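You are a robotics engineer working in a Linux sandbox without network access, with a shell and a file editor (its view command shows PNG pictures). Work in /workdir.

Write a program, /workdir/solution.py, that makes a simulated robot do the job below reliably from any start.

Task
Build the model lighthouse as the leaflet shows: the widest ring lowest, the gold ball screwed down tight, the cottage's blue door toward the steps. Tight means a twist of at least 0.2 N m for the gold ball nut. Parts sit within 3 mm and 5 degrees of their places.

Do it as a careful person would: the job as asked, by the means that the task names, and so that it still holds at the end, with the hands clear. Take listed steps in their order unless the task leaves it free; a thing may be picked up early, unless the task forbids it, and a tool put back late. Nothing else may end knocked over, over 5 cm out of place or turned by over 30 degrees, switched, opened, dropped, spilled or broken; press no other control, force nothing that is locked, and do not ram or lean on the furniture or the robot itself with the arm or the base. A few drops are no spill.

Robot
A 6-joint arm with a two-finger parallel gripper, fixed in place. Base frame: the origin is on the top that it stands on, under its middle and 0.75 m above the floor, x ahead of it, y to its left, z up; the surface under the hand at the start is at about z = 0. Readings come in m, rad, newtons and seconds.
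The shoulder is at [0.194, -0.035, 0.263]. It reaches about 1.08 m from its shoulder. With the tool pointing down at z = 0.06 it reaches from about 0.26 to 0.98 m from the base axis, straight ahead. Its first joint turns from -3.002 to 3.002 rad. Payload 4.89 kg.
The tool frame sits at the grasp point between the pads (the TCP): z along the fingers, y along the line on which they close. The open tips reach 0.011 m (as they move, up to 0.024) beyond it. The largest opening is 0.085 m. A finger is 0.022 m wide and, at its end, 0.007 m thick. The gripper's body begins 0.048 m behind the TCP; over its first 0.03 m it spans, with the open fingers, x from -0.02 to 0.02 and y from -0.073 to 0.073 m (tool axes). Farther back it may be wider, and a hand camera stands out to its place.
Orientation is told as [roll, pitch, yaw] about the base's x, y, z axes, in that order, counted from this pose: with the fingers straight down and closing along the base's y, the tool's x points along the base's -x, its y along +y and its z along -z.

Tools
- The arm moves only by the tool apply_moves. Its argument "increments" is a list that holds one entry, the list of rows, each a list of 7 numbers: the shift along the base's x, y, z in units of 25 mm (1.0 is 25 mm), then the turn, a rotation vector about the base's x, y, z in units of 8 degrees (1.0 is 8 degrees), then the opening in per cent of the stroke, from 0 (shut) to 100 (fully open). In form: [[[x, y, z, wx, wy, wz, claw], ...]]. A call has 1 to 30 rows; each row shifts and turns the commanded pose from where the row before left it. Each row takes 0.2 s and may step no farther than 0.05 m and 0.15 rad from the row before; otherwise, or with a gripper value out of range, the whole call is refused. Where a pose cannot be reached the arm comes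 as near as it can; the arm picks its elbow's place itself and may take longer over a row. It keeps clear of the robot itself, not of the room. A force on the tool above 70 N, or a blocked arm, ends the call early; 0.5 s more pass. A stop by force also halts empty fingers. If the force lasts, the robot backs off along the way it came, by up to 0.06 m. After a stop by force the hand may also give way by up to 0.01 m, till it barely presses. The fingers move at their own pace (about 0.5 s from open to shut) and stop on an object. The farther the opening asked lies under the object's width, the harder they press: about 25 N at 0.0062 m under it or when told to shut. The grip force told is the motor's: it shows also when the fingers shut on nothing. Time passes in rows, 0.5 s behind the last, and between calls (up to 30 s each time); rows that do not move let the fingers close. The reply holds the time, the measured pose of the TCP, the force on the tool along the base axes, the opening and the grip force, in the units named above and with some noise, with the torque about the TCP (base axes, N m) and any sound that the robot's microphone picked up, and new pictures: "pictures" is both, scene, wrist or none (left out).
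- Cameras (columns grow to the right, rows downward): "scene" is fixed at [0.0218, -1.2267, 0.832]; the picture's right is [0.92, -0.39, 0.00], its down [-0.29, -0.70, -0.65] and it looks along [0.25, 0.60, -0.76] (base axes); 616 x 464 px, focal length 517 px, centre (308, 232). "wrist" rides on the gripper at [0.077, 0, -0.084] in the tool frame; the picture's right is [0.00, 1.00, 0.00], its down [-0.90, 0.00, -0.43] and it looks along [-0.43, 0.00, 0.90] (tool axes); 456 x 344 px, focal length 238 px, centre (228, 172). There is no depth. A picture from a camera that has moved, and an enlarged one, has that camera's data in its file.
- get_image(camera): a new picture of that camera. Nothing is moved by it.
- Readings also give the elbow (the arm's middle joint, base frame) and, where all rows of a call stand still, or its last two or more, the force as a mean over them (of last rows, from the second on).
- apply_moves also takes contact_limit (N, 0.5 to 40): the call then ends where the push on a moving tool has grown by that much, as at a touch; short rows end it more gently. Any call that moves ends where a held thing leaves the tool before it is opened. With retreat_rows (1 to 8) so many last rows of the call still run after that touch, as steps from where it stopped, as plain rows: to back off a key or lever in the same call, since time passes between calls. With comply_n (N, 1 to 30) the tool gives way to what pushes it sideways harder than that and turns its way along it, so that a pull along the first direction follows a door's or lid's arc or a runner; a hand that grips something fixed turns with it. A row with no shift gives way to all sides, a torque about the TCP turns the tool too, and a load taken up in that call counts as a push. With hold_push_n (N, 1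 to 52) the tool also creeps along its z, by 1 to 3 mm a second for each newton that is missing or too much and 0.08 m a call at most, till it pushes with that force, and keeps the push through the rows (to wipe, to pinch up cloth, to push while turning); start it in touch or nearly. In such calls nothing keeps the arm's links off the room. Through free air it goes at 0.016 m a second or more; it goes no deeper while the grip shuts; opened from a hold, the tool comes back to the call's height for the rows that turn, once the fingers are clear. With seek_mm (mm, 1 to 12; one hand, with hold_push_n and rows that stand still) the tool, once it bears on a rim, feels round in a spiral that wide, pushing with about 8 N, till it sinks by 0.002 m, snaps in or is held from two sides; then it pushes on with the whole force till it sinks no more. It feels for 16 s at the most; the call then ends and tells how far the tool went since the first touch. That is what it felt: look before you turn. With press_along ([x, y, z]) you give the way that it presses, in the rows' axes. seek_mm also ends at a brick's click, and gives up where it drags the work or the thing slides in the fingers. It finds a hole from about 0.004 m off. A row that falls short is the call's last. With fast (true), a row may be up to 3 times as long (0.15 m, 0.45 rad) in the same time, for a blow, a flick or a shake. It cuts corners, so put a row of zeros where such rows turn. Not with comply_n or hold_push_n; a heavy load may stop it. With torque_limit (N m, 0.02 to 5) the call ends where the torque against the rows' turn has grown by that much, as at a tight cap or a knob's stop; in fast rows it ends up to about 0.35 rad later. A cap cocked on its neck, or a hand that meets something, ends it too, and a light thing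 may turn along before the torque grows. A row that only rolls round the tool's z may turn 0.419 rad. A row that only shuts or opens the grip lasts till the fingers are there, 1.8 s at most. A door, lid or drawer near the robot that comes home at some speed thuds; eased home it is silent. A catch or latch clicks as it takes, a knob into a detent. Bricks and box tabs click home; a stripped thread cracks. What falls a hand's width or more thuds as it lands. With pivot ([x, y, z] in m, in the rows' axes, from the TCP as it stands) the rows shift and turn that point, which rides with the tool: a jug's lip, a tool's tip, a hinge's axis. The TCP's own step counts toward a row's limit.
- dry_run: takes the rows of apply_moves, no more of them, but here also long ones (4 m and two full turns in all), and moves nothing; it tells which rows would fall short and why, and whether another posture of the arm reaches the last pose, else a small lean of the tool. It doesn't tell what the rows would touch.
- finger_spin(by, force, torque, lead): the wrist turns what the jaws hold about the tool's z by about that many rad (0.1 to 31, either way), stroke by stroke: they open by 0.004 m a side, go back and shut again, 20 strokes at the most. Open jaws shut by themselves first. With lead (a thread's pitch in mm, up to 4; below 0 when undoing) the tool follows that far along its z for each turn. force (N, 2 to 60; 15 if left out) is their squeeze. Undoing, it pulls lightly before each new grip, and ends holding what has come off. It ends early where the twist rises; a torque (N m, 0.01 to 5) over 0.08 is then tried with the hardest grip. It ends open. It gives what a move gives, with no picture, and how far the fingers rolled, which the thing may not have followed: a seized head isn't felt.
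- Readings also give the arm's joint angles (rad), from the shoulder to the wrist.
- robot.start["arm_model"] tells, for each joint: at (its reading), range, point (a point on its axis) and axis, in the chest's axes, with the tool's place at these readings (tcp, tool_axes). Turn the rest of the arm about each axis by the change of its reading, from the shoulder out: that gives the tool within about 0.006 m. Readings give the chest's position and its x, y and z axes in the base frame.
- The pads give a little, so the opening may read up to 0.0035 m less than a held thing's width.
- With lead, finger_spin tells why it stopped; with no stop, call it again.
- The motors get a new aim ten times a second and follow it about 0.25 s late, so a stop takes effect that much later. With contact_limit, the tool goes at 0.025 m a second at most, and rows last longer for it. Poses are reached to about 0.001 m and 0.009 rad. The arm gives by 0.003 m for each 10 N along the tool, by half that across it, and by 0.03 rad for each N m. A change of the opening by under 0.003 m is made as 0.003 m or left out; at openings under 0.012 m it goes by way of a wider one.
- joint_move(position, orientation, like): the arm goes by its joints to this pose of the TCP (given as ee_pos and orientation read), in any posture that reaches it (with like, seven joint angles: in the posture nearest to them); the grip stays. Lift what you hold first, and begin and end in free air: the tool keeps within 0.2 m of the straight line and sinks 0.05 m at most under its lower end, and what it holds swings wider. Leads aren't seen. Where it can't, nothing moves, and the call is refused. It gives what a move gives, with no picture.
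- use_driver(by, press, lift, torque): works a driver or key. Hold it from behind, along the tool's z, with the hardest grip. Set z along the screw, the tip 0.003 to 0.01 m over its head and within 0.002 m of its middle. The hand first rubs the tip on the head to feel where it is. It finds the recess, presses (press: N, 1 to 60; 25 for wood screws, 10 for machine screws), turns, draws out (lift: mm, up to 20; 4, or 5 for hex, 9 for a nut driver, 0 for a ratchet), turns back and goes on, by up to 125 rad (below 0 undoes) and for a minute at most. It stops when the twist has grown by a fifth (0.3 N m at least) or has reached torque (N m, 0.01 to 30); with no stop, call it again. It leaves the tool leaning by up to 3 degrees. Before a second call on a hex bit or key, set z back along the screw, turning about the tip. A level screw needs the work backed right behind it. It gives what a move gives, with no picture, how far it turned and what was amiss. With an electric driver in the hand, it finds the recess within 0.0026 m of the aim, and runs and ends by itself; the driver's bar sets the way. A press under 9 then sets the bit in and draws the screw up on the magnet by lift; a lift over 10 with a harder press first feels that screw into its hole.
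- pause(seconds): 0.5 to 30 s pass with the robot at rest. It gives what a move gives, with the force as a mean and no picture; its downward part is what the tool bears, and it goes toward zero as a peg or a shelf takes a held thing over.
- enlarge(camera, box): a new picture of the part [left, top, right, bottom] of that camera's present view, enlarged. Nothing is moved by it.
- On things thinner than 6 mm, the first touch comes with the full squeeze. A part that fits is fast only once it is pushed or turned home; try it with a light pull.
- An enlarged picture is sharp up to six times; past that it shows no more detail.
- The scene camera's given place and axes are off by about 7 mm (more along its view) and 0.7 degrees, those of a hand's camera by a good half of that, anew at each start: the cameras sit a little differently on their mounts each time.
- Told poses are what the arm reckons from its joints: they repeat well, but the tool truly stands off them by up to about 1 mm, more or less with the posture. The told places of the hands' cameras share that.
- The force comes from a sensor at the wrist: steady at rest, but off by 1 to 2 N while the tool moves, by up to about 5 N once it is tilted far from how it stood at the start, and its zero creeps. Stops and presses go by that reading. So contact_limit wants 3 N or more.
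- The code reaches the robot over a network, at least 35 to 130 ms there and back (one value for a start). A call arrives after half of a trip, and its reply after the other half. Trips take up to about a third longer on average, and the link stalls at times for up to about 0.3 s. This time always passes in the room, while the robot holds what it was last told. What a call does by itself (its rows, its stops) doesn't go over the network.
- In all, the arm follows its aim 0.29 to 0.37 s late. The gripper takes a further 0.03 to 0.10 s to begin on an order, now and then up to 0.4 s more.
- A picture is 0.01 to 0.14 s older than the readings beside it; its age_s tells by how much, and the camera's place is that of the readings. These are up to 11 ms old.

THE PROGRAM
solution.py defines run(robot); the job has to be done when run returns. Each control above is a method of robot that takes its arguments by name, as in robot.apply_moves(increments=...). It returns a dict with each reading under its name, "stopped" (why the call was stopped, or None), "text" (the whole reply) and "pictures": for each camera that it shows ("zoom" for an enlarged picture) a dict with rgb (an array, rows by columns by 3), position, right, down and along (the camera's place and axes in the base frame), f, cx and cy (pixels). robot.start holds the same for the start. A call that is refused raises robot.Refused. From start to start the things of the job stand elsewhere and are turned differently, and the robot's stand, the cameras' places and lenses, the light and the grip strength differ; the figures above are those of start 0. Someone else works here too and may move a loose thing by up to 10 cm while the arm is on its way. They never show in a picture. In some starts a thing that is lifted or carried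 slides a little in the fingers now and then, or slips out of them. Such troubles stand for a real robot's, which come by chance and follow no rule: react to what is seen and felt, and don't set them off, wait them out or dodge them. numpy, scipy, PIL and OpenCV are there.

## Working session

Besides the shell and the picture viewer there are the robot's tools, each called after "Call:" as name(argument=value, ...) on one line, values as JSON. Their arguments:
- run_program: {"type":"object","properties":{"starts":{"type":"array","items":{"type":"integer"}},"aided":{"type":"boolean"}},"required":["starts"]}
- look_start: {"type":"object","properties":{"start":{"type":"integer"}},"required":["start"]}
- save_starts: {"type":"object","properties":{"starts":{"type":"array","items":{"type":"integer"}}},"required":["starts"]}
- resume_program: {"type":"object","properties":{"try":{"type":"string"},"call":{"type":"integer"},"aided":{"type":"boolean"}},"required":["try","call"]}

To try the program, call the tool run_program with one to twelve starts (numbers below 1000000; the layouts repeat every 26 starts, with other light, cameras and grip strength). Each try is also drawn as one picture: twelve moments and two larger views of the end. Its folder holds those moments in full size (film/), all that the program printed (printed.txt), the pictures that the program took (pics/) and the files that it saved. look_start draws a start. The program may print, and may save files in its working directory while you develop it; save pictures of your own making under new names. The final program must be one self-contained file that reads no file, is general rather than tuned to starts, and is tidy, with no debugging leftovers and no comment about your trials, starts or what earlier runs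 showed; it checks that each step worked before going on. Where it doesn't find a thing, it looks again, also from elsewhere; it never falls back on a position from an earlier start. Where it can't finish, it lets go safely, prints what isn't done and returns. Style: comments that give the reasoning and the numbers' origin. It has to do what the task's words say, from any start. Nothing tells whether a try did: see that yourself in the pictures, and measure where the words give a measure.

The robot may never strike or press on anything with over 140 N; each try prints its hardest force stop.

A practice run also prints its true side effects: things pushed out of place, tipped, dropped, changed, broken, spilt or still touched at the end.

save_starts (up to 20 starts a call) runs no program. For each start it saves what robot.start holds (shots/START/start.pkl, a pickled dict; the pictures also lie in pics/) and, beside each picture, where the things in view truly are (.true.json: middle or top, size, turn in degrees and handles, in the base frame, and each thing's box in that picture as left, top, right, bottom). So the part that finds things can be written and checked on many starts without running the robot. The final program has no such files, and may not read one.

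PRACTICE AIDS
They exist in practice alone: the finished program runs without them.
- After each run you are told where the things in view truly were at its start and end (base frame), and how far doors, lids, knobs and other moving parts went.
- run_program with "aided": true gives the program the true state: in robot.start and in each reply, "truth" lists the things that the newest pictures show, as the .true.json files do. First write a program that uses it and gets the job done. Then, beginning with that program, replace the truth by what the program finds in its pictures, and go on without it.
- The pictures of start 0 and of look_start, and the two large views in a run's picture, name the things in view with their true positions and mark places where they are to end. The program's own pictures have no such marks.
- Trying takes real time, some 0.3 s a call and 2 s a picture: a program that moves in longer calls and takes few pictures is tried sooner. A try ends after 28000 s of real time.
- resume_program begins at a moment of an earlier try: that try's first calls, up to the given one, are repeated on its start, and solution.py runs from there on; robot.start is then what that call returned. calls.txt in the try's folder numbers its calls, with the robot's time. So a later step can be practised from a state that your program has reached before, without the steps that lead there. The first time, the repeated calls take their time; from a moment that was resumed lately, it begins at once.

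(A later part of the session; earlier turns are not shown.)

Call:
run_program(starts=[155,138,63,64,146,70,156,157,159,163,169,176], aided=true)

```text
start 155: the program ran to its end; ended at 1070 s after 463 calls; force stops 0; side effects: none; picture: runs/022_start155/film.png
truly, at the start (base frame, m): grey model rock middle [0.18, -0.561, 0.112], turned 71.0 degrees; widest white tower ring middle [0.397, -0.213, 0.021], turned -119.0 degrees; wide red tower ring middle [0.167, -0.344, 0.021], turned 179.0 degrees; middle white tower ring middle [0.38, -0.348, 0.021], turned 136.0 degrees; narrow red tower ring middle [0.304, -0.239, 0.021], turned 26.0 degrees; narrowest white tower ring middle [0.195, -0.233, 0.021], turned -90.0 degrees; gallery middle [0.283, -0.363, 0.016], turned 119.0 degrees; yellow lens middle [0.236, -0.765, 0.02], turned -73.0 degrees; lantern glass middle [0.223, -0.884, 0.024], turned -86.0 degrees; round red roof middle [0.301, -0.792, 0.019], turned -86.0 degrees; white cottage middle [0.391, -0.784, 0.023], turned 4.0 degrees; cottage roof middle [0.397, -0.872, 0.025], turned 4.0 degrees; gold ball nut middle [0.271, -0.853, 0.02], turned -73.0 degrees; lighthouse ring board middle [0.281, -0.276, 0.004], turned -90.0 degrees; mosquito heater switch middle [0.51, -0.51, 0.025], turned to -7.0 degrees (shut -7.0, open 7.0); mosquito mat heater plug middle [0.688, -0.35, 0.15], turned -90.0 degrees
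truly, at the end (base frame, m): grey model rock middle [0.174, -0.567, 0.112], turned 71.0 degrees; widest white tower ring middle [0.144, -0.603, 0.037], turned -136.0 degrees; wide red tower ring middle [0.143, -0.603, 0.063], turned -158.0 degrees; middle white tower ring middle [0.143, -0.604, 0.089], turned 104.0 degrees; narrow red tower ring middle [0.143, -0.604, 0.115], turned 8.0 degrees; narrowest white tower ring middle [0.143, -0.604, 0.141], turned -93.0 degrees; gallery middle [0.143, -0.604, 0.162], turned 114.0 degrees; yellow lens middle [0.143, -0.604, 0.175], turned -73.0 degrees; lantern glass middle [0.143, -0.605, 0.175], turned -85.0 degrees; round red roof middle [0.143, -0.603, 0.201], turned -93.0 degrees; white cottage middle [0.175, -0.515, 0.039], turned 71.0 degrees; cottage roof middle [0.175, -0.516, 0.065], turned 71.0 degrees; gold ball nut middle [0.143, -0.603, 0.223], turned 119.0 degrees; lighthouse ring board middle [0.281, -0.276, 0.004], turned -90.0 degrees
truly, parts that move: mosquito heater switch turns from -7 (shut) to 7 (open) degrees: -7 at the start, -7 to -7 on the way, -7 at the end
The lighthouse is built.
END call 463 t 1069.6

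start 138: the program ran to its end; ended at 2030 s after 971 calls; force stops 0; side effects: none; picture: runs/022_start138/film.png
truly, at the start (base frame, m): grey model rock middle [0.096, -0.641, 0.112], turned -30.0 degrees; widest white tower ring middle [0.299, -0.223, 0.021], turned -150.0 degrees; wide red tower ring middle [0.098, -0.405, 0.021], turned 134.0 degrees; middle white tower ring middle [0.294, -0.385, 0.021], turned 7.0 degrees; narrow red tower ring middle [0.191, -0.271, 0.021], turned -85.0 degrees; narrowest white tower ring middle [0.12, -0.287, 0.021], turned 163.0 degrees; gallery middle [0.199, -0.358, 0.016], turned -85.0 degrees; yellow lens middle [0.216, -0.815, 0.02], turned 169.0 degrees; lantern glass middle [0.097, -0.882, 0.024], turned 172.0 degrees; round red roof middle [0.17, -0.927, 0.019], turned -97.0 degrees; white cottage middle [0.272, -0.826, 0.023], turned 149.0 degrees; cottage roof middle [0.271, -0.927, 0.025], turned 5.0 degrees; gold ball nut middle [0.067, -0.823, 0.02], turned 111.0 degrees; mosquito mat heater plug middle [0.588, -0.4, 0.15], turned -90.0 degrees; desk fan plug middle [0.588, -0.17, 0.15], turned -90.0 degrees; mosquito mat heater cord middle [0.546, -0.45, 0.027]
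truly, at the end (base frame, m): grey model rock middle [0.095, -0.639, 0.112], turned -30.0 degrees; widest white tower ring middle [0.065, -0.602, 0.037], turned 71.0 degrees; wide red tower ring middle [0.065, -0.603, 0.063], turned 156.0 degrees; middle white tower ring middle [0.065, -0.603, 0.089], turned -25.0 degrees; gallery middle [0.065, -0.603, 0.162], turned -106.0 degrees; round red roof middle [0.065, -0.602, 0.201], turned -98.0 degrees; white cottage middle [0.147, -0.649, 0.039], turned -31.0 degrees; cottage roof middle [0.114, -0.615, 0.054], turned -31.0 degrees; gold ball nut middle [0.065, -0.602, 0.223], turned 98.0 degrees; desk fan middle [0.385, 0.021, 0.2], turned -75.0 degrees; lighthouse ring board middle [0.195, -0.314, 0.004], turned -85.0 degrees; desk fan plug middle [0.588, -0.17, 0.15], turned -90.0 degrees
truly, parts that move: mosquito heater switch turns from -7 (shut) to 7 (open) degrees: -7 at the start, -7 to -7 on the way, -7 at the end; desk fan vanes turns from 0 (shut) to 180 (open) degrees: 0 at the start, 0 to 0 on the way, 0 at the end; desk fan speed dial turns from 0 (shut) to 120 (open) degrees: 0 at the start, 0 to 0 on the way, 0 at the end
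The cottage roof has left its place.
Trouble with the cottage roof: not to be found: cottage roof.
Trouble with the cottage roof: not to be found: cottage roof.
Stopped: the cottage roof could not be fitted. Not fitted: cottage roof
END call 971 t 2029.6

start 63: the program ran to its end; ended at 1030 s after 471 calls; force stops 0; side effects: none; picture: runs/022_start63/film.png
truly, at the start (base frame, m): grey model rock middle [0.242, -0.615, 0.112], turned -106.0 degrees; widest white tower ring middle [0.415, -0.266, 0.021], turned 23.0 degrees; wide red tower ring middle [0.194, -0.419, 0.02], turned -166.0 degrees; middle white tower ring middle [0.406, -0.4, 0.021], turned 59.0 degrees; narrow red tower ring middle [0.292, -0.276, 0.021], turned -89.0 degrees; narrowest white tower ring middle [0.207, -0.278, 0.021], turned -89.0 degrees; gallery middle [0.294, -0.364, 0.016], turned -89.0 degrees; yellow lens middle [0.19, -0.876, 0.02], turned 8.0 degrees; lantern glass middle [0.185, -0.948, 0.024], turned 86.0 degrees; round red roof middle [0.303, -0.889, 0.019], turned 20.0 degrees; white cottage middle [0.429, -0.833, 0.021], turned -49.0 degrees; cottage roof middle [0.419, -0.919, 0.025], turned 104.0 degrees; gold ball nut middle [0.143, -0.768, 0.013], turned 37.0 degrees
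truly, at the end (base frame, m): grey model rock middle [0.246, -0.61, 0.112], turned -104.0 degrees; widest white tower ring middle [0.274, -0.572, 0.037], turned 0.0 degrees; wide red tower ring middle [0.274, -0.571, 0.063], turned -149.0 degrees; middle white tower ring middle [0.274, -0.572, 0.089], turned 49.0 degrees; narrow red tower ring middle [0.274, -0.572, 0.115], turned -96.0 degrees; gallery middle [0.274, -0.572, 0.162], turned -93.0 degrees; lantern glass middle [0.274, -0.573, 0.175], turned 92.0 degrees; round red roof middle [0.274, -0.572, 0.201], turned 19.0 degrees; white cottage middle [0.251, -0.663, 0.039], turned -104.0 degrees; cottage roof middle [0.251, -0.663, 0.065], turned -105.0 degrees; gold ball nut middle [0.274, -0.572, 0.223], turned -73.0 degrees; lighthouse leaflet middle [0.57, -0.835, 0.133], turned -90.0 degrees; lighthouse parts board middle [0.3, -0.91, 0.004], turned -90.0 degrees; mosquito heater switch middle [0.51, -0.56, 0.025], turned to -7.0 degrees (shut -7.0, open 7.0); mosquito mat heater middle [0.558, -0.57, 0.028], turned -90.0 degrees
truly, parts that move: mosquito heater switch turns from -7 (shut) to 7 (open) degrees: -7 at the start, -7 to -7 on the way, -7 at the end
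The lighthouse is built.
END call 471 t 1030.5

start 64: the program ran to its end; ended at 1145 s after 523 calls; force stops 0; side effects: none; picture: runs/022_start64/film.png
truly, at the start (base frame, m): grey model rock middle [0.094, -0.641, 0.112], turned 134.0 degrees; widest white tower ring middle [0.32, -0.258, 0.021], turned -91.0 degrees; wide red tower ring middle [0.058, -0.352, 0.018], turned -21.0 degrees; middle white tower ring middle [0.341, -0.356, 0.019], turned -140.0 degrees; narrow red tower ring middle [0.2, -0.292, 0.021], turned 3.0 degrees; narrowest white tower ring middle [0.066, -0.273, 0.02], turned -7.0 degrees; gallery middle [0.164, -0.379, 0.016], turned 145.0 degrees; yellow lens middle [0.358, -0.846, 0.009], turned 94.0 degrees; lantern glass middle [0.131, -0.923, 0.024], turned -6.0 degrees; round red roof middle [0.082, -0.83, 0.019], turned -19.0 degrees; white cottage middle [0.285, -0.863, 0.023], turned 0.0 degrees; cottage roof middle [0.285, -0.952, 0.025], turned 0.0 degrees; gold ball nut middle [0.211, -0.89, 0.02], turned -73.0 degrees; lighthouse ring board middle [0.202, -0.319, 0.004], turned -90.0 degrees; mosquito heater switch middle [0.41, -0.56, 0.025], turned to -7.0 degrees (shut -7.0, open 7.0); mosquito mat heater middle [0.458, -0.57, 0.028], turned -90.0 degrees
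truly, at the end (base frame, m): grey model rock middle [0.094, -0.641, 0.112], turned 134.0 degrees; white cottage middle [0.047, -0.618, 0.039], turned 134.0 degrees; cottage roof middle [0.047, -0.618, 0.065], turned -46.0 degrees
truly, parts that move: mosquito heater switch turns from -7 (shut) to 7 (open) degrees: -7 at the start, -7 to -7 on the way, -7 at the end; desk fan vanes turns from 0 (shut) to 180 (open) degrees: 0 at the start, 0 to 0 on the way, 0 at the end
Trouble with the cottage roof: it slipped out of the fingers.
The lighthouse is built.
END call 523 t 1144.8

start 146: the program ran to its end; ended at 1985 s after 1084 calls; force stops 0; side effects: none; picture: runs/022_start146/film.png
truly, at the start (base frame, m): grey model rock middle [0.237, -0.639, 0.112], turned -58.0 degrees; widest white tower ring middle [0.42, -0.242, 0.02], turned 53.0 degrees; wide red tower ring middle [0.157, -0.417, 0.019], turned 100.0 degrees; middle white tower ring middle [0.384, -0.38, 0.021], turned -90.0 degrees; narrow red tower ring middle [0.299, -0.292, 0.021], turned -90.0 degrees; narrowest white tower ring middle [0.198, -0.342, 0.021], turned -131.0 degrees; gallery middle [0.299, -0.38, 0.016], turned -90.0 degrees; yellow lens middle [0.217, -0.821, 0.02], turned -123.0 degrees; lantern glass middle [0.239, -0.925, 0.024], turned -94.0 degrees; round red roof middle [0.309, -0.845, 0.019], turned 116.0 degrees; white cottage middle [0.382, -0.841, 0.023], turned 1.0 degrees; cottage roof middle [0.424, -0.914, 0.025], turned 103.0 degrees; gold ball nut middle [0.168, -0.833, 0.02], turned -150.0 degrees; lighthouse ring board middle [0.299, -0.336, 0.004], turned -90.0 degrees; mosquito heater switch middle [0.51, -0.56, 0.025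], turned to -7.0 degrees (shut -7.0, open 7.0); mosquito mat heater middle [0.558, -0.57, 0.028], turned -90.0 degrees
truly, at the end (base frame, m): grey model rock middle [0.237, -0.639, 0.112], turned -58.0 degrees; widest white tower ring middle [0.227, -0.592, 0.037], turned -46.0 degrees; wide red tower ring middle [0.228, -0.593, 0.063], turned 133.0 degrees; middle white tower ring middle [0.228, -0.593, 0.089], turned -112.0 degrees; narrow red tower ring middle [0.227, -0.593, 0.115], turned -106.0 degrees; narrowest white tower ring middle [0.227, -0.592, 0.141], turned -135.0 degrees; gallery middle [0.228, -0.593, 0.162], turned -102.0 degrees; yellow lens middle [0.228, -0.592, 0.175], turned -111.0 degrees; lantern glass middle [0.228, -0.593, 0.175], turned -87.0 degrees; round red roof middle [0.4, -0.468, 0.014], turned 174.0 degrees; white cottage middle [0.278, -0.672, 0.039], turned -57.0 degrees; cottage roof middle [0.278, -0.672, 0.065], turned -57.0 degrees; gold ball nut middle [0.168, -0.833, 0.02], turned -150.0 degrees; mosquito heater switch middle [0.51, -0.56, 0.025], turned to -7.0 degrees (shut -7.0, open 7.0); mosquito mat heater plug middle [0.688, -0.4, 0.15], turned -90.0 degrees; mosquito mat heater middle [0.558, -0.57, 0.028], turned -90.0 degrees
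truly, parts that move: mosquito heater switch turns from -7 (shut) to 7 (open) degrees: -7 at the start, -7 to -7 on the way, -7 at the end
Trouble with the round roof: it slipped out of the fingers.
Trouble with the round roof: it could not be set down handily.
Trouble with the round roof: it could not be set down handily.
Trouble with the round roof: it could not be set down handily.
Trouble with the round roof: it could not be set down handily.
Trouble with the round roof: it could not be set down handily.
Trouble with the round roof: it could not be set down handily.
Trouble with the round roof: it could not be set down handily.
Trouble with the round roof: it could not be set down handily.
Stopped: the round roof could not be fitted. Not fitted: round roof, gold ball nut
END call 1084 t 1984.8

start 70: the program ran to its end; ended at 1345 s after 610 calls; force stops 0; side effects: none; picture: runs/022_start70/film.png
truly, at the start (base frame, m): grey model rock middle [0.547, -0.271, 0.112], turned -128.0 degrees; widest white tower ring middle [0.44, 0.125, 0.02], turned -127.0 degrees; wide red tower ring middle [0.4, -0.138, 0.021], turned 135.0 degrees; middle white tower ring middle [0.518, 0.069, 0.021], turned 172.0 degrees; narrow red tower ring middle [0.44, -0.011, 0.021], turned 82.0 degrees; narrowest white tower ring middle [0.347, -0.043, 0.021], turned -45.0 degrees; gallery middle [0.548, -0.04, 0.015], turned 165.0 degrees; yellow lens middle [0.728, -0.49, 0.02], turned 167.0 degrees; lantern glass middle [0.799, -0.496, 0.024], turned -111.0 degrees; round red roof middle [0.773, -0.386, 0.019], turned 168.0 degrees; white cottage middle [0.817, -0.325, 0.022], turned 153.0 degrees; cottage roof middle [0.927, -0.387, 0.025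], turned 3.0 degrees; gold ball nut middle [0.862, -0.472, 0.02], turned -43.0 degrees; lighthouse ring board middle [0.438, -0.014, 0.004], turned -45.0 degrees; mosquito heater switch middle [0.757, -0.035, 0.025], turned to -7.0 degrees (shut -7.0, open 7.0); mosquito mat heater middle [0.797, -0.009, 0.028], turned -45.0 degrees
truly, at the end (base frame, m): grey model rock middle [0.549, -0.27, 0.112], turned -129.0 degrees; widest white tower ring middle [0.59, -0.245, 0.037], turned -139.0 degrees; wide red tower ring middle [0.59, -0.246, 0.063], turned 149.0 degrees; middle white tower ring middle [0.59, -0.246, 0.089], turned 137.0 degrees; narrow red tower ring middle [0.59, -0.246, 0.115], turned 62.0 degrees; narrowest white tower ring middle [0.59, -0.246, 0.141], turned -125.0 degrees; gallery middle [0.59, -0.246, 0.162], turned 156.0 degrees; yellow lens middle [0.59, -0.246, 0.175], turned 178.0 degrees; lantern glass middle [0.591, -0.247, 0.175], turned -102.0 degrees; round red roof middle [0.591, -0.246, 0.201], turned 172.0 degrees; white cottage middle [0.531, -0.319, 0.039], turned -129.0 degrees; cottage roof middle [0.531, -0.319, 0.065], turned 51.0 degrees; gold ball nut middle [0.59, -0.246, 0.223], turned -22.0 degrees; lighthouse parts board middle [0.842, -0.436, 0.004], turned -43.0 degrees; mosquito heater switch middle [0.757, -0.035, 0.025], turned to -7.0 degrees (shut -7.0, open 7.0)
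truly, parts that move: mosquito heater switch turns from -7 (shut) to 7 (open) degrees: -7 at the start, -7 to -7 on the way, -7 at the end; desk fan vanes turns from 0 (shut) to 180 (open) degrees: 0 at the start, 0 to 0 on the way, 0 at the end; desk fan speed dial turns from 0 (shut) to 120 (open) degrees: 0 at the start, 0 to 0 on the way, 0 at the end
Trouble with the wide red ring: it slipped out of the fingers.
Trouble with the narrowest white ring: it slipped out of the fingers.
Trouble with the narrowest white ring: it slipped out of the fingers.
Trouble with the narrowest white ring: it has been moved.
The lighthouse is built.
END call 610 t 1345.1

start 156: the program ran to its end; ended at 1067 s after 477 calls; force stops 0; side effects: none; picture: runs/022_start156/film.png
truly, at the start (base frame, m): grey model rock middle [0.221, -0.579, 0.112], turned -135.0 degrees; widest white tower ring middle [0.381, -0.253, 0.019], turned 5.0 degrees; wide red tower ring middle [0.129, -0.361, 0.021], turned 100.0 degrees; middle white tower ring middle [0.389, -0.364, 0.019], turned 175.0 degrees; narrow red tower ring middle [0.241, -0.274, 0.021], turned -83.0 degrees; narrowest white tower ring middle [0.156, -0.283, 0.021], turned -83.0 degrees; gallery middle [0.251, -0.361, 0.016], turned -83.0 degrees; yellow lens middle [0.156, -0.891, 0.02], turned 176.0 degrees; lantern glass middle [0.169, -0.934, 0.024], turned -83.0 degrees; round red roof middle [0.21, -0.845, 0.019], turned -136.0 degrees; white cottage middle [0.332, -0.826, 0.023], turned 7.0 degrees; cottage roof middle [0.336, -0.893, 0.025], turned 130.0 degrees; gold ball nut middle [0.127, -0.811, 0.02], turned -145.0 degrees; lighthouse ring board middle [0.246, -0.317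, 0.004], turned -83.0 degrees; mosquito mat heater plug middle [0.638, -0.4, 0.15], turned -90.0 degrees; mosquito heater switch middle [0.46, -0.56, 0.025], turned to -7.0 degrees (shut -7.0, open 7.0)
truly, at the end (base frame, m): grey model rock middle [0.224, -0.577, 0.112], turned -136.0 degrees; widest white tower ring middle [0.268, -0.559, 0.037], turned -64.0 degrees; wide red tower ring middle [0.267, -0.559, 0.063], turned 132.0 degrees; middle white tower ring middle [0.268, -0.559, 0.089], turned 143.0 degrees; narrow red tower ring middle [0.268, -0.558, 0.115], turned -72.0 degrees; gallery middle [0.268, -0.559, 0.162], turned -82.0 degrees; round red roof middle [0.268, -0.559, 0.201], turned -118.0 degrees; white cottage middle [0.2, -0.624, 0.039], turned -136.0 degrees; cottage roof middle [0.2, -0.623, 0.065], turned -136.0 degrees; lighthouse parts board middle [0.253, -0.883, 0.004], turned -83.0 degrees; lighthouse leaflet middle [0.52, -0.835, 0.133], turned -90.0 degrees; mosquito heater switch middle [0.46, -0.56, 0.025], turned to -7.0 degrees (shut -7.0, open 7.0); mosquito mat heater middle [0.508, -0.57, 0.028], turned -90.0 degrees
truly, parts that move: mosquito heater switch turns from -7 (shut) to 7 (open) degrees: -7 at the start, -7 to -7 on the way, -7 at the end
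The lighthouse is built.
END call 477 t 1067.2

start 157: the program ran to its end; ended at 52 s after 28 calls; force stops 0; side effects: none; picture: runs/022_start157/film.png
truly, at the start (base frame, m): grey model rock middle [0.099, -0.668, 0.112], turned -136.0 degrees; widest white tower ring middle [0.31, -0.246, 0.021], turned 117.0 degrees; wide red tower ring middle [0.072, -0.379, 0.021], turned -101.0 degrees; middle white tower ring middle [0.335, -0.351, 0.019], turned 86.0 degrees; narrow red tower ring middle [0.196, -0.282, 0.021], turned -89.0 degrees; narrowest white tower ring middle [0.081, -0.298, 0.021], turned -32.0 degrees; gallery middle [0.197, -0.37, 0.016], turned -89.0 degrees; yellow lens middle [0.221, -0.947, 0.02], turned 178.0 degrees; lantern glass middle [0.11, -0.95, 0.024], turned -90.0 degrees; round red roof middle [0.178, -0.858, 0.019], turned -180.0 degrees; white cottage middle [0.29, -0.834, 0.023], turned -160.0 degrees; cottage roof middle [0.298, -0.937, 0.025], turned -86.0 degrees; gold ball nut middle [0.003, -0.896, 0.013], turned -100.0 degrees; lighthouse ring board middle [0.196, -0.326, 0.004], turned -89.0 degrees; mosquito heater switch middle [0.41, -0.56, 0.025], turned to -7.0 degrees (shut -7.0, open 7.0); mosquito mat heater plug middle [0.588, -0.4, 0.15], turned -90.0 degrees
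truly, at the end (base frame, m): grey model rock middle [0.143, -0.704, 0.112], turned -140.0 degrees; widest white tower ring middle [0.31, -0.246, 0.021], turned 117.0 degrees; wide red tower ring middle [0.072, -0.379, 0.021], turned -101.0 degrees; middle white tower ring middle [0.335, -0.351, 0.019], turned 86.0 degrees; narrow red tower ring middle [0.196, -0.282, 0.021], turned -89.0 degrees; narrowest white tower ring middle [0.081, -0.298, 0.021], turned -32.0 degrees; gallery middle [0.197, -0.37, 0.016], turned -89.0 degrees; yellow lens middle [0.221, -0.947, 0.02], turned 178.0 degrees; lantern glass middle [0.11, -0.95, 0.024], turned -90.0 degrees; round red roof middle [0.178, -0.858, 0.019], turned -180.0 degrees; white cottage middle [0.29, -0.834, 0.023], turned -160.0 degrees; cottage roof middle [0.298, -0.937, 0.025], turned -86.0 degrees; gold ball nut middle [0.003, -0.896, 0.013], turned -100.0 degrees; mosquito heater switch middle [0.41, -0.56, 0.025], turned to -7.0 degrees (shut -7.0, open 7.0); lighthouse parts board middle [0.2, -0.91, 0.004], turned -90.0 degrees; mosquito mat heater middle [0.458, -0.57, 0.028], turned -90.0 degrees
truly, parts that move: mosquito heater switch turns from -7 (shut) to 7 (open) degrees: -7 at the start, -7 to -7 on the way, -7 at the end; desk fan vanes turns from 0 (shut) to 180 (open) degrees: 0 at the start, 0 to 0 on the way, 0 at the end
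Stopped: the rock's plinth and rod are not where they seemed to be. Not fitted: cottage, cottage roof, widest white ring, wide red ring, middle white ring, narrow red ring, narrowest white ring, gallery, lens, lantern glass, round roof, gold ball nut
END call 28 t 51.9

start 159: the program ran to its end; ended at 1233 s after 588 calls; force stops 0; side effects: none; picture: runs/022_start159/film.png
truly, at the start (base frame, m): grey model rock middle [0.185, -0.619, 0.112], turned -98.0 degrees; widest white tower ring middle [0.391, -0.222, 0.019], turned 72.0 degrees; wide red tower ring middle [0.173, -0.325, 0.021], turned 94.0 degrees; middle white tower ring middle [0.343, -0.351, 0.021], turned -97.0 degrees; narrow red tower ring middle [0.241, -0.235, 0.021], turned 113.0 degrees; narrowest white tower ring middle [0.146, -0.232, 0.021], turned 69.0 degrees; gallery middle [0.248, -0.311, 0.016], turned -93.0 degrees; yellow lens middle [0.15, -0.75, 0.009], turned 180.0 degrees; lantern glass middle [0.144, -0.825, 0.024], turned 159.0 degrees; round red roof middle [0.221, -0.835, 0.019], turned 165.0 degrees; white cottage middle [0.35, -0.787, 0.023], turned -138.0 degrees; cottage roof middle [0.335, -0.902, 0.025], turned 0.0 degrees; gold ball nut middle [0.269, -0.909, 0.02], turned -143.0 degrees
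truly, at the end (base frame, m): grey model rock middle [0.192, -0.611, 0.112], turned -94.0 degrees; widest white tower ring middle [0.212, -0.568, 0.037], turned -6.0 degrees; wide red tower ring middle [0.212, -0.568, 0.063], turned 107.0 degrees; middle white tower ring middle [0.212, -0.569, 0.089], turned -114.0 degrees; narrow red tower ring middle [0.212, -0.568, 0.115], turned 112.0 degrees; gallery middle [0.212, -0.569, 0.162], turned -100.0 degrees; lantern glass middle [0.211, -0.57, 0.175], turned 173.0 degrees; round red roof middle [0.212, -0.569, 0.201], turned 174.0 degrees; white cottage middle [0.206, -0.662, 0.039], turned -94.0 degrees; cottage roof middle [0.206, -0.662, 0.065], turned 86.0 degrees; gold ball nut middle [0.212, -0.568, 0.223], turned -150.0 degrees; lighthouse leaflet middle [0.52, -0.785, 0.133], turned -90.0 degrees; lighthouse parts board middle [0.25, -0.86, 0.004], turned -90.0 degrees; mosquito heater switch middle [0.46, -0.51, 0.025], turned to -7.0 degrees (shut -7.0, open 7.0); mosquito mat heater middle [0.508, -0.52, 0.028], turned -90.0 degrees
truly, parts that move: mosquito heater switch turns from -7 (shut) to 7 (open) degrees: -7 at the start, -7 to -7 on the way, -7 at the end; desk fan vanes turns from 0 (shut) to 180 (open) degrees: 0 at the start, 0 to 0 on the way, 0 at the end
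Trouble with the wide red ring: it did not go down onto its seat.
Trouble with the narrowest white ring: the arm did not arrive (the pose is out of reach).
The lighthouse is built.
END call 588 t 1232.7

start 163: the program ran to its end; ended at 1211 s after 548 calls; force stops 0; side effects: none; picture: runs/022_start163/film.png
truly, at the start (base frame, m): grey model rock middle [0.55, -0.298, 0.112], turned -82.0 degrees; widest white tower ring middle [0.444, 0.124, 0.02], turned 130.0 degrees; wide red tower ring middle [0.409, -0.105, 0.021], turned -45.0 degrees; middle white tower ring middle [0.525, 0.059, 0.021], turned -25.0 degrees; narrow red tower ring middle [0.407, 0.017, 0.021], turned -45.0 degrees; narrowest white tower ring middle [0.347, -0.043, 0.021], turned -45.0 degrees; gallery middle [0.509, -0.069, 0.016], turned -48.0 degrees; yellow lens middle [0.676, -0.467, 0.009], turned 113.0 degrees; lantern glass middle [0.789, -0.519, 0.024], turned 154.0 degrees; round red roof middle [0.804, -0.369, 0.019], turned -143.0 degrees; white cottage middle [0.874, -0.326, 0.023], turned 48.0 degrees; cottage roof middle [0.926, -0.375, 0.025], turned -93.0 degrees; gold ball nut middle [0.875, -0.457, 0.02], turned -42.0 degrees; desk fan vanes middle [0.307, 0.322, 0.265], turned to 0.0 degrees (shut 0.0, open 180.0); desk fan middle [0.328, 0.358, 0.2], turned -30.0 degrees; desk fan plug middle [0.607, 0.366, 0.15], turned -45.0 degrees
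truly, at the end (base frame, m): grey model rock middle [0.55, -0.296, 0.112], turned -82.0 degrees; widest white tower ring middle [0.561, -0.251, 0.037], turned 169.0 degrees; wide red tower ring middle [0.561, -0.251, 0.063], turned -81.0 degrees; middle white tower ring middle [0.562, -0.25, 0.089], turned -52.0 degrees; narrow red tower ring middle [0.561, -0.25, 0.115], turned -54.0 degrees; gallery middle [0.561, -0.25, 0.162], turned -62.0 degrees; lantern glass middle [0.562, -0.251, 0.175], turned 164.0 degrees; round red roof middle [0.562, -0.25, 0.201], turned -141.0 degrees; white cottage middle [0.574, -0.343, 0.039], turned -82.0 degrees; cottage roof middle [0.574, -0.343, 0.065], turned -82.0 degrees; gold ball nut middle [0.561, -0.25, 0.223], turned -66.0 degrees; lighthouse parts board middle [0.853, -0.421, 0.004], turned -42.0 degrees; lighthouse leaflet middle [0.993, -0.188, 0.133], turned -45.0 degrees
truly, parts that move: desk fan vanes turns from 0 (shut) to 180 (open) degrees: 0 at the start, 0 to 0 on the way, 0 at the end; mosquito heater switch turns from -7 (shut) to 7 (open) degrees: -7 at the start, -7 to -7 on the way, -7 at the end; desk fan speed dial turns from 0 (shut) to 120 (open) degrees: 0 at the start, 0 to 0 on the way, 0 at the end
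Trouble with the middle white ring: it slipped out of the fingers.
Trouble with the gold ball nut: it slipped out of the fingers.
The lighthouse is built.
END call 548 t 1210.7

start 169: the program ran to its end; ended at 992 s after 469 calls; force stops 0; side effects: none; picture: runs/022_start169/film.png
truly, at the start (base frame, m): grey model rock middle [0.583, -0.28, 0.112], turned -147.0 degrees; widest white tower ring middle [0.507, 0.103, 0.021], turned -69.0 degrees; wide red tower ring middle [0.413, -0.122, 0.021], turned -56.0 degrees; middle white tower ring middle [0.557, 0.022, 0.021], turned 163.0 degrees; narrow red tower ring middle [0.452, -0.005, 0.021], turned -65.0 degrees; narrowest white tower ring middle [0.363, -0.049, 0.021], turned -56.0 degrees; gallery middle [0.483, -0.074, 0.016], turned -56.0 degrees; yellow lens middle [0.712, -0.462, 0.02], turned -31.0 degrees; lantern glass middle [0.754, -0.503, 0.024], turned -51.0 degrees; round red roof middle [0.82, -0.403, 0.019], turned -45.0 degrees; white cottage middle [0.877, -0.296, 0.023], turned -167.0 degrees; cottage roof middle [0.945, -0.401, 0.025], turned 45.0 degrees; gold ball nut middle [0.779, -0.556, 0.012], turned 67.0 degrees; lighthouse ring board middle [0.458, -0.038, 0.004], turned -56.0 degrees
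truly, at the end (base frame, m): grey model rock middle [0.583, -0.28, 0.112], turned -147.0 degrees; white cottage middle [0.552, -0.321, 0.039], turned -147.0 degrees; cottage roof middle [0.551, -0.322, 0.065], turned 33.0 degrees; lighthouse parts board middle [0.856, -0.431, 0.004], turned -45.0 degrees
truly, parts that move: mosquito heater switch turns from -7 (shut) to 7 (open) degrees: -7 at the start, -7 to -7 on the way, -7 at the end; desk fan speed dial turns from 0 (shut) to 120 (open) degrees: 0 at the start, 0 to 0 on the way, 0 at the end
The lighthouse is built.
END call 469 t 992.1

start 176: the program ran to its end; ended at 1034 s after 480 calls; force stops 0; side effects: none; picture: runs/022_start176/film.png
truly, at the start (base frame, m): grey model rock middle [0.576, -0.282, 0.112], turned 1.0 degrees; widest white tower ring middle [0.493, 0.11, 0.021], turned 20.0 degrees; wide red tower ring middle [0.396, -0.145, 0.021], turned 13.0 degrees; middle white tower ring middle [0.591, 0.016, 0.021], turned -135.0 degrees; narrow red tower ring middle [0.426, -0.001, 0.021], turned -45.0 degrees; narrowest white tower ring middle [0.365, -0.061, 0.021], turned -45.0 degrees; gallery middle [0.486, -0.106, 0.016], turned 165.0 degrees; yellow lens middle [0.967, -0.326, 0.009], turned -35.0 degrees; lantern glass middle [0.785, -0.559, 0.021], turned -50.0 degrees; round red roof middle [0.733, -0.455, 0.019], turned 152.0 degrees; white cottage middle [0.895, -0.304, 0.023], turned -13.0 degrees; cottage roof middle [0.94, -0.395, 0.025], turned 46.0 degrees; gold ball nut middle [0.836, -0.339, 0.02], turned -22.0 degrees
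truly, at the end (base frame, m): grey model rock middle [0.574, -0.281, 0.112], turned 1.0 degrees; widest white tower ring middle [0.53, -0.266, 0.037], turned -37.0 degrees; wide red tower ring middle [0.529, -0.265, 0.063], turned 53.0 degrees; middle white tower ring middle [0.53, -0.266, 0.089], turned -165.0 degrees; narrow red tower ring middle [0.53, -0.266, 0.115], turned -73.0 degrees; narrowest white tower ring middle [0.53, -0.265, 0.141], turned -47.0 degrees; gallery middle [0.53, -0.266, 0.162], turned 152.0 degrees; yellow lens middle [0.529, -0.265, 0.175], turned -22.0 degrees; lantern glass middle [0.531, -0.267, 0.175], turned -1.0 degrees; round red roof middle [0.53, -0.266, 0.201], turned 157.0 degrees; white cottage middle [0.624, -0.263, 0.039], turned 2.0 degrees; cottage roof middle [0.624, -0.263, 0.065], turned 1.0 degrees; gold ball nut middle [0.53, -0.265, 0.223], turned -37.0 degrees; lighthouse leaflet middle [0.999, -0.185, 0.133], turned -44.0 degrees; mosquito mat heater middle [0.797, -0.009, 0.028], turned -45.0 degrees; lighthouse parts board middle [0.851, -0.427, 0.004], turned -44.0 degrees
truly, parts that move: mosquito heater switch turns from -7 (shut) to 7 (open) degrees: -7 at the start, -7 to -7 on the way, -7 at the end; desk fan speed dial turns from 0 (shut) to 120 (open) degrees: 0 at the start, 0 to 0 on the way, 0 at the end
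The lighthouse is built.
END call 480 t 1033.5
```

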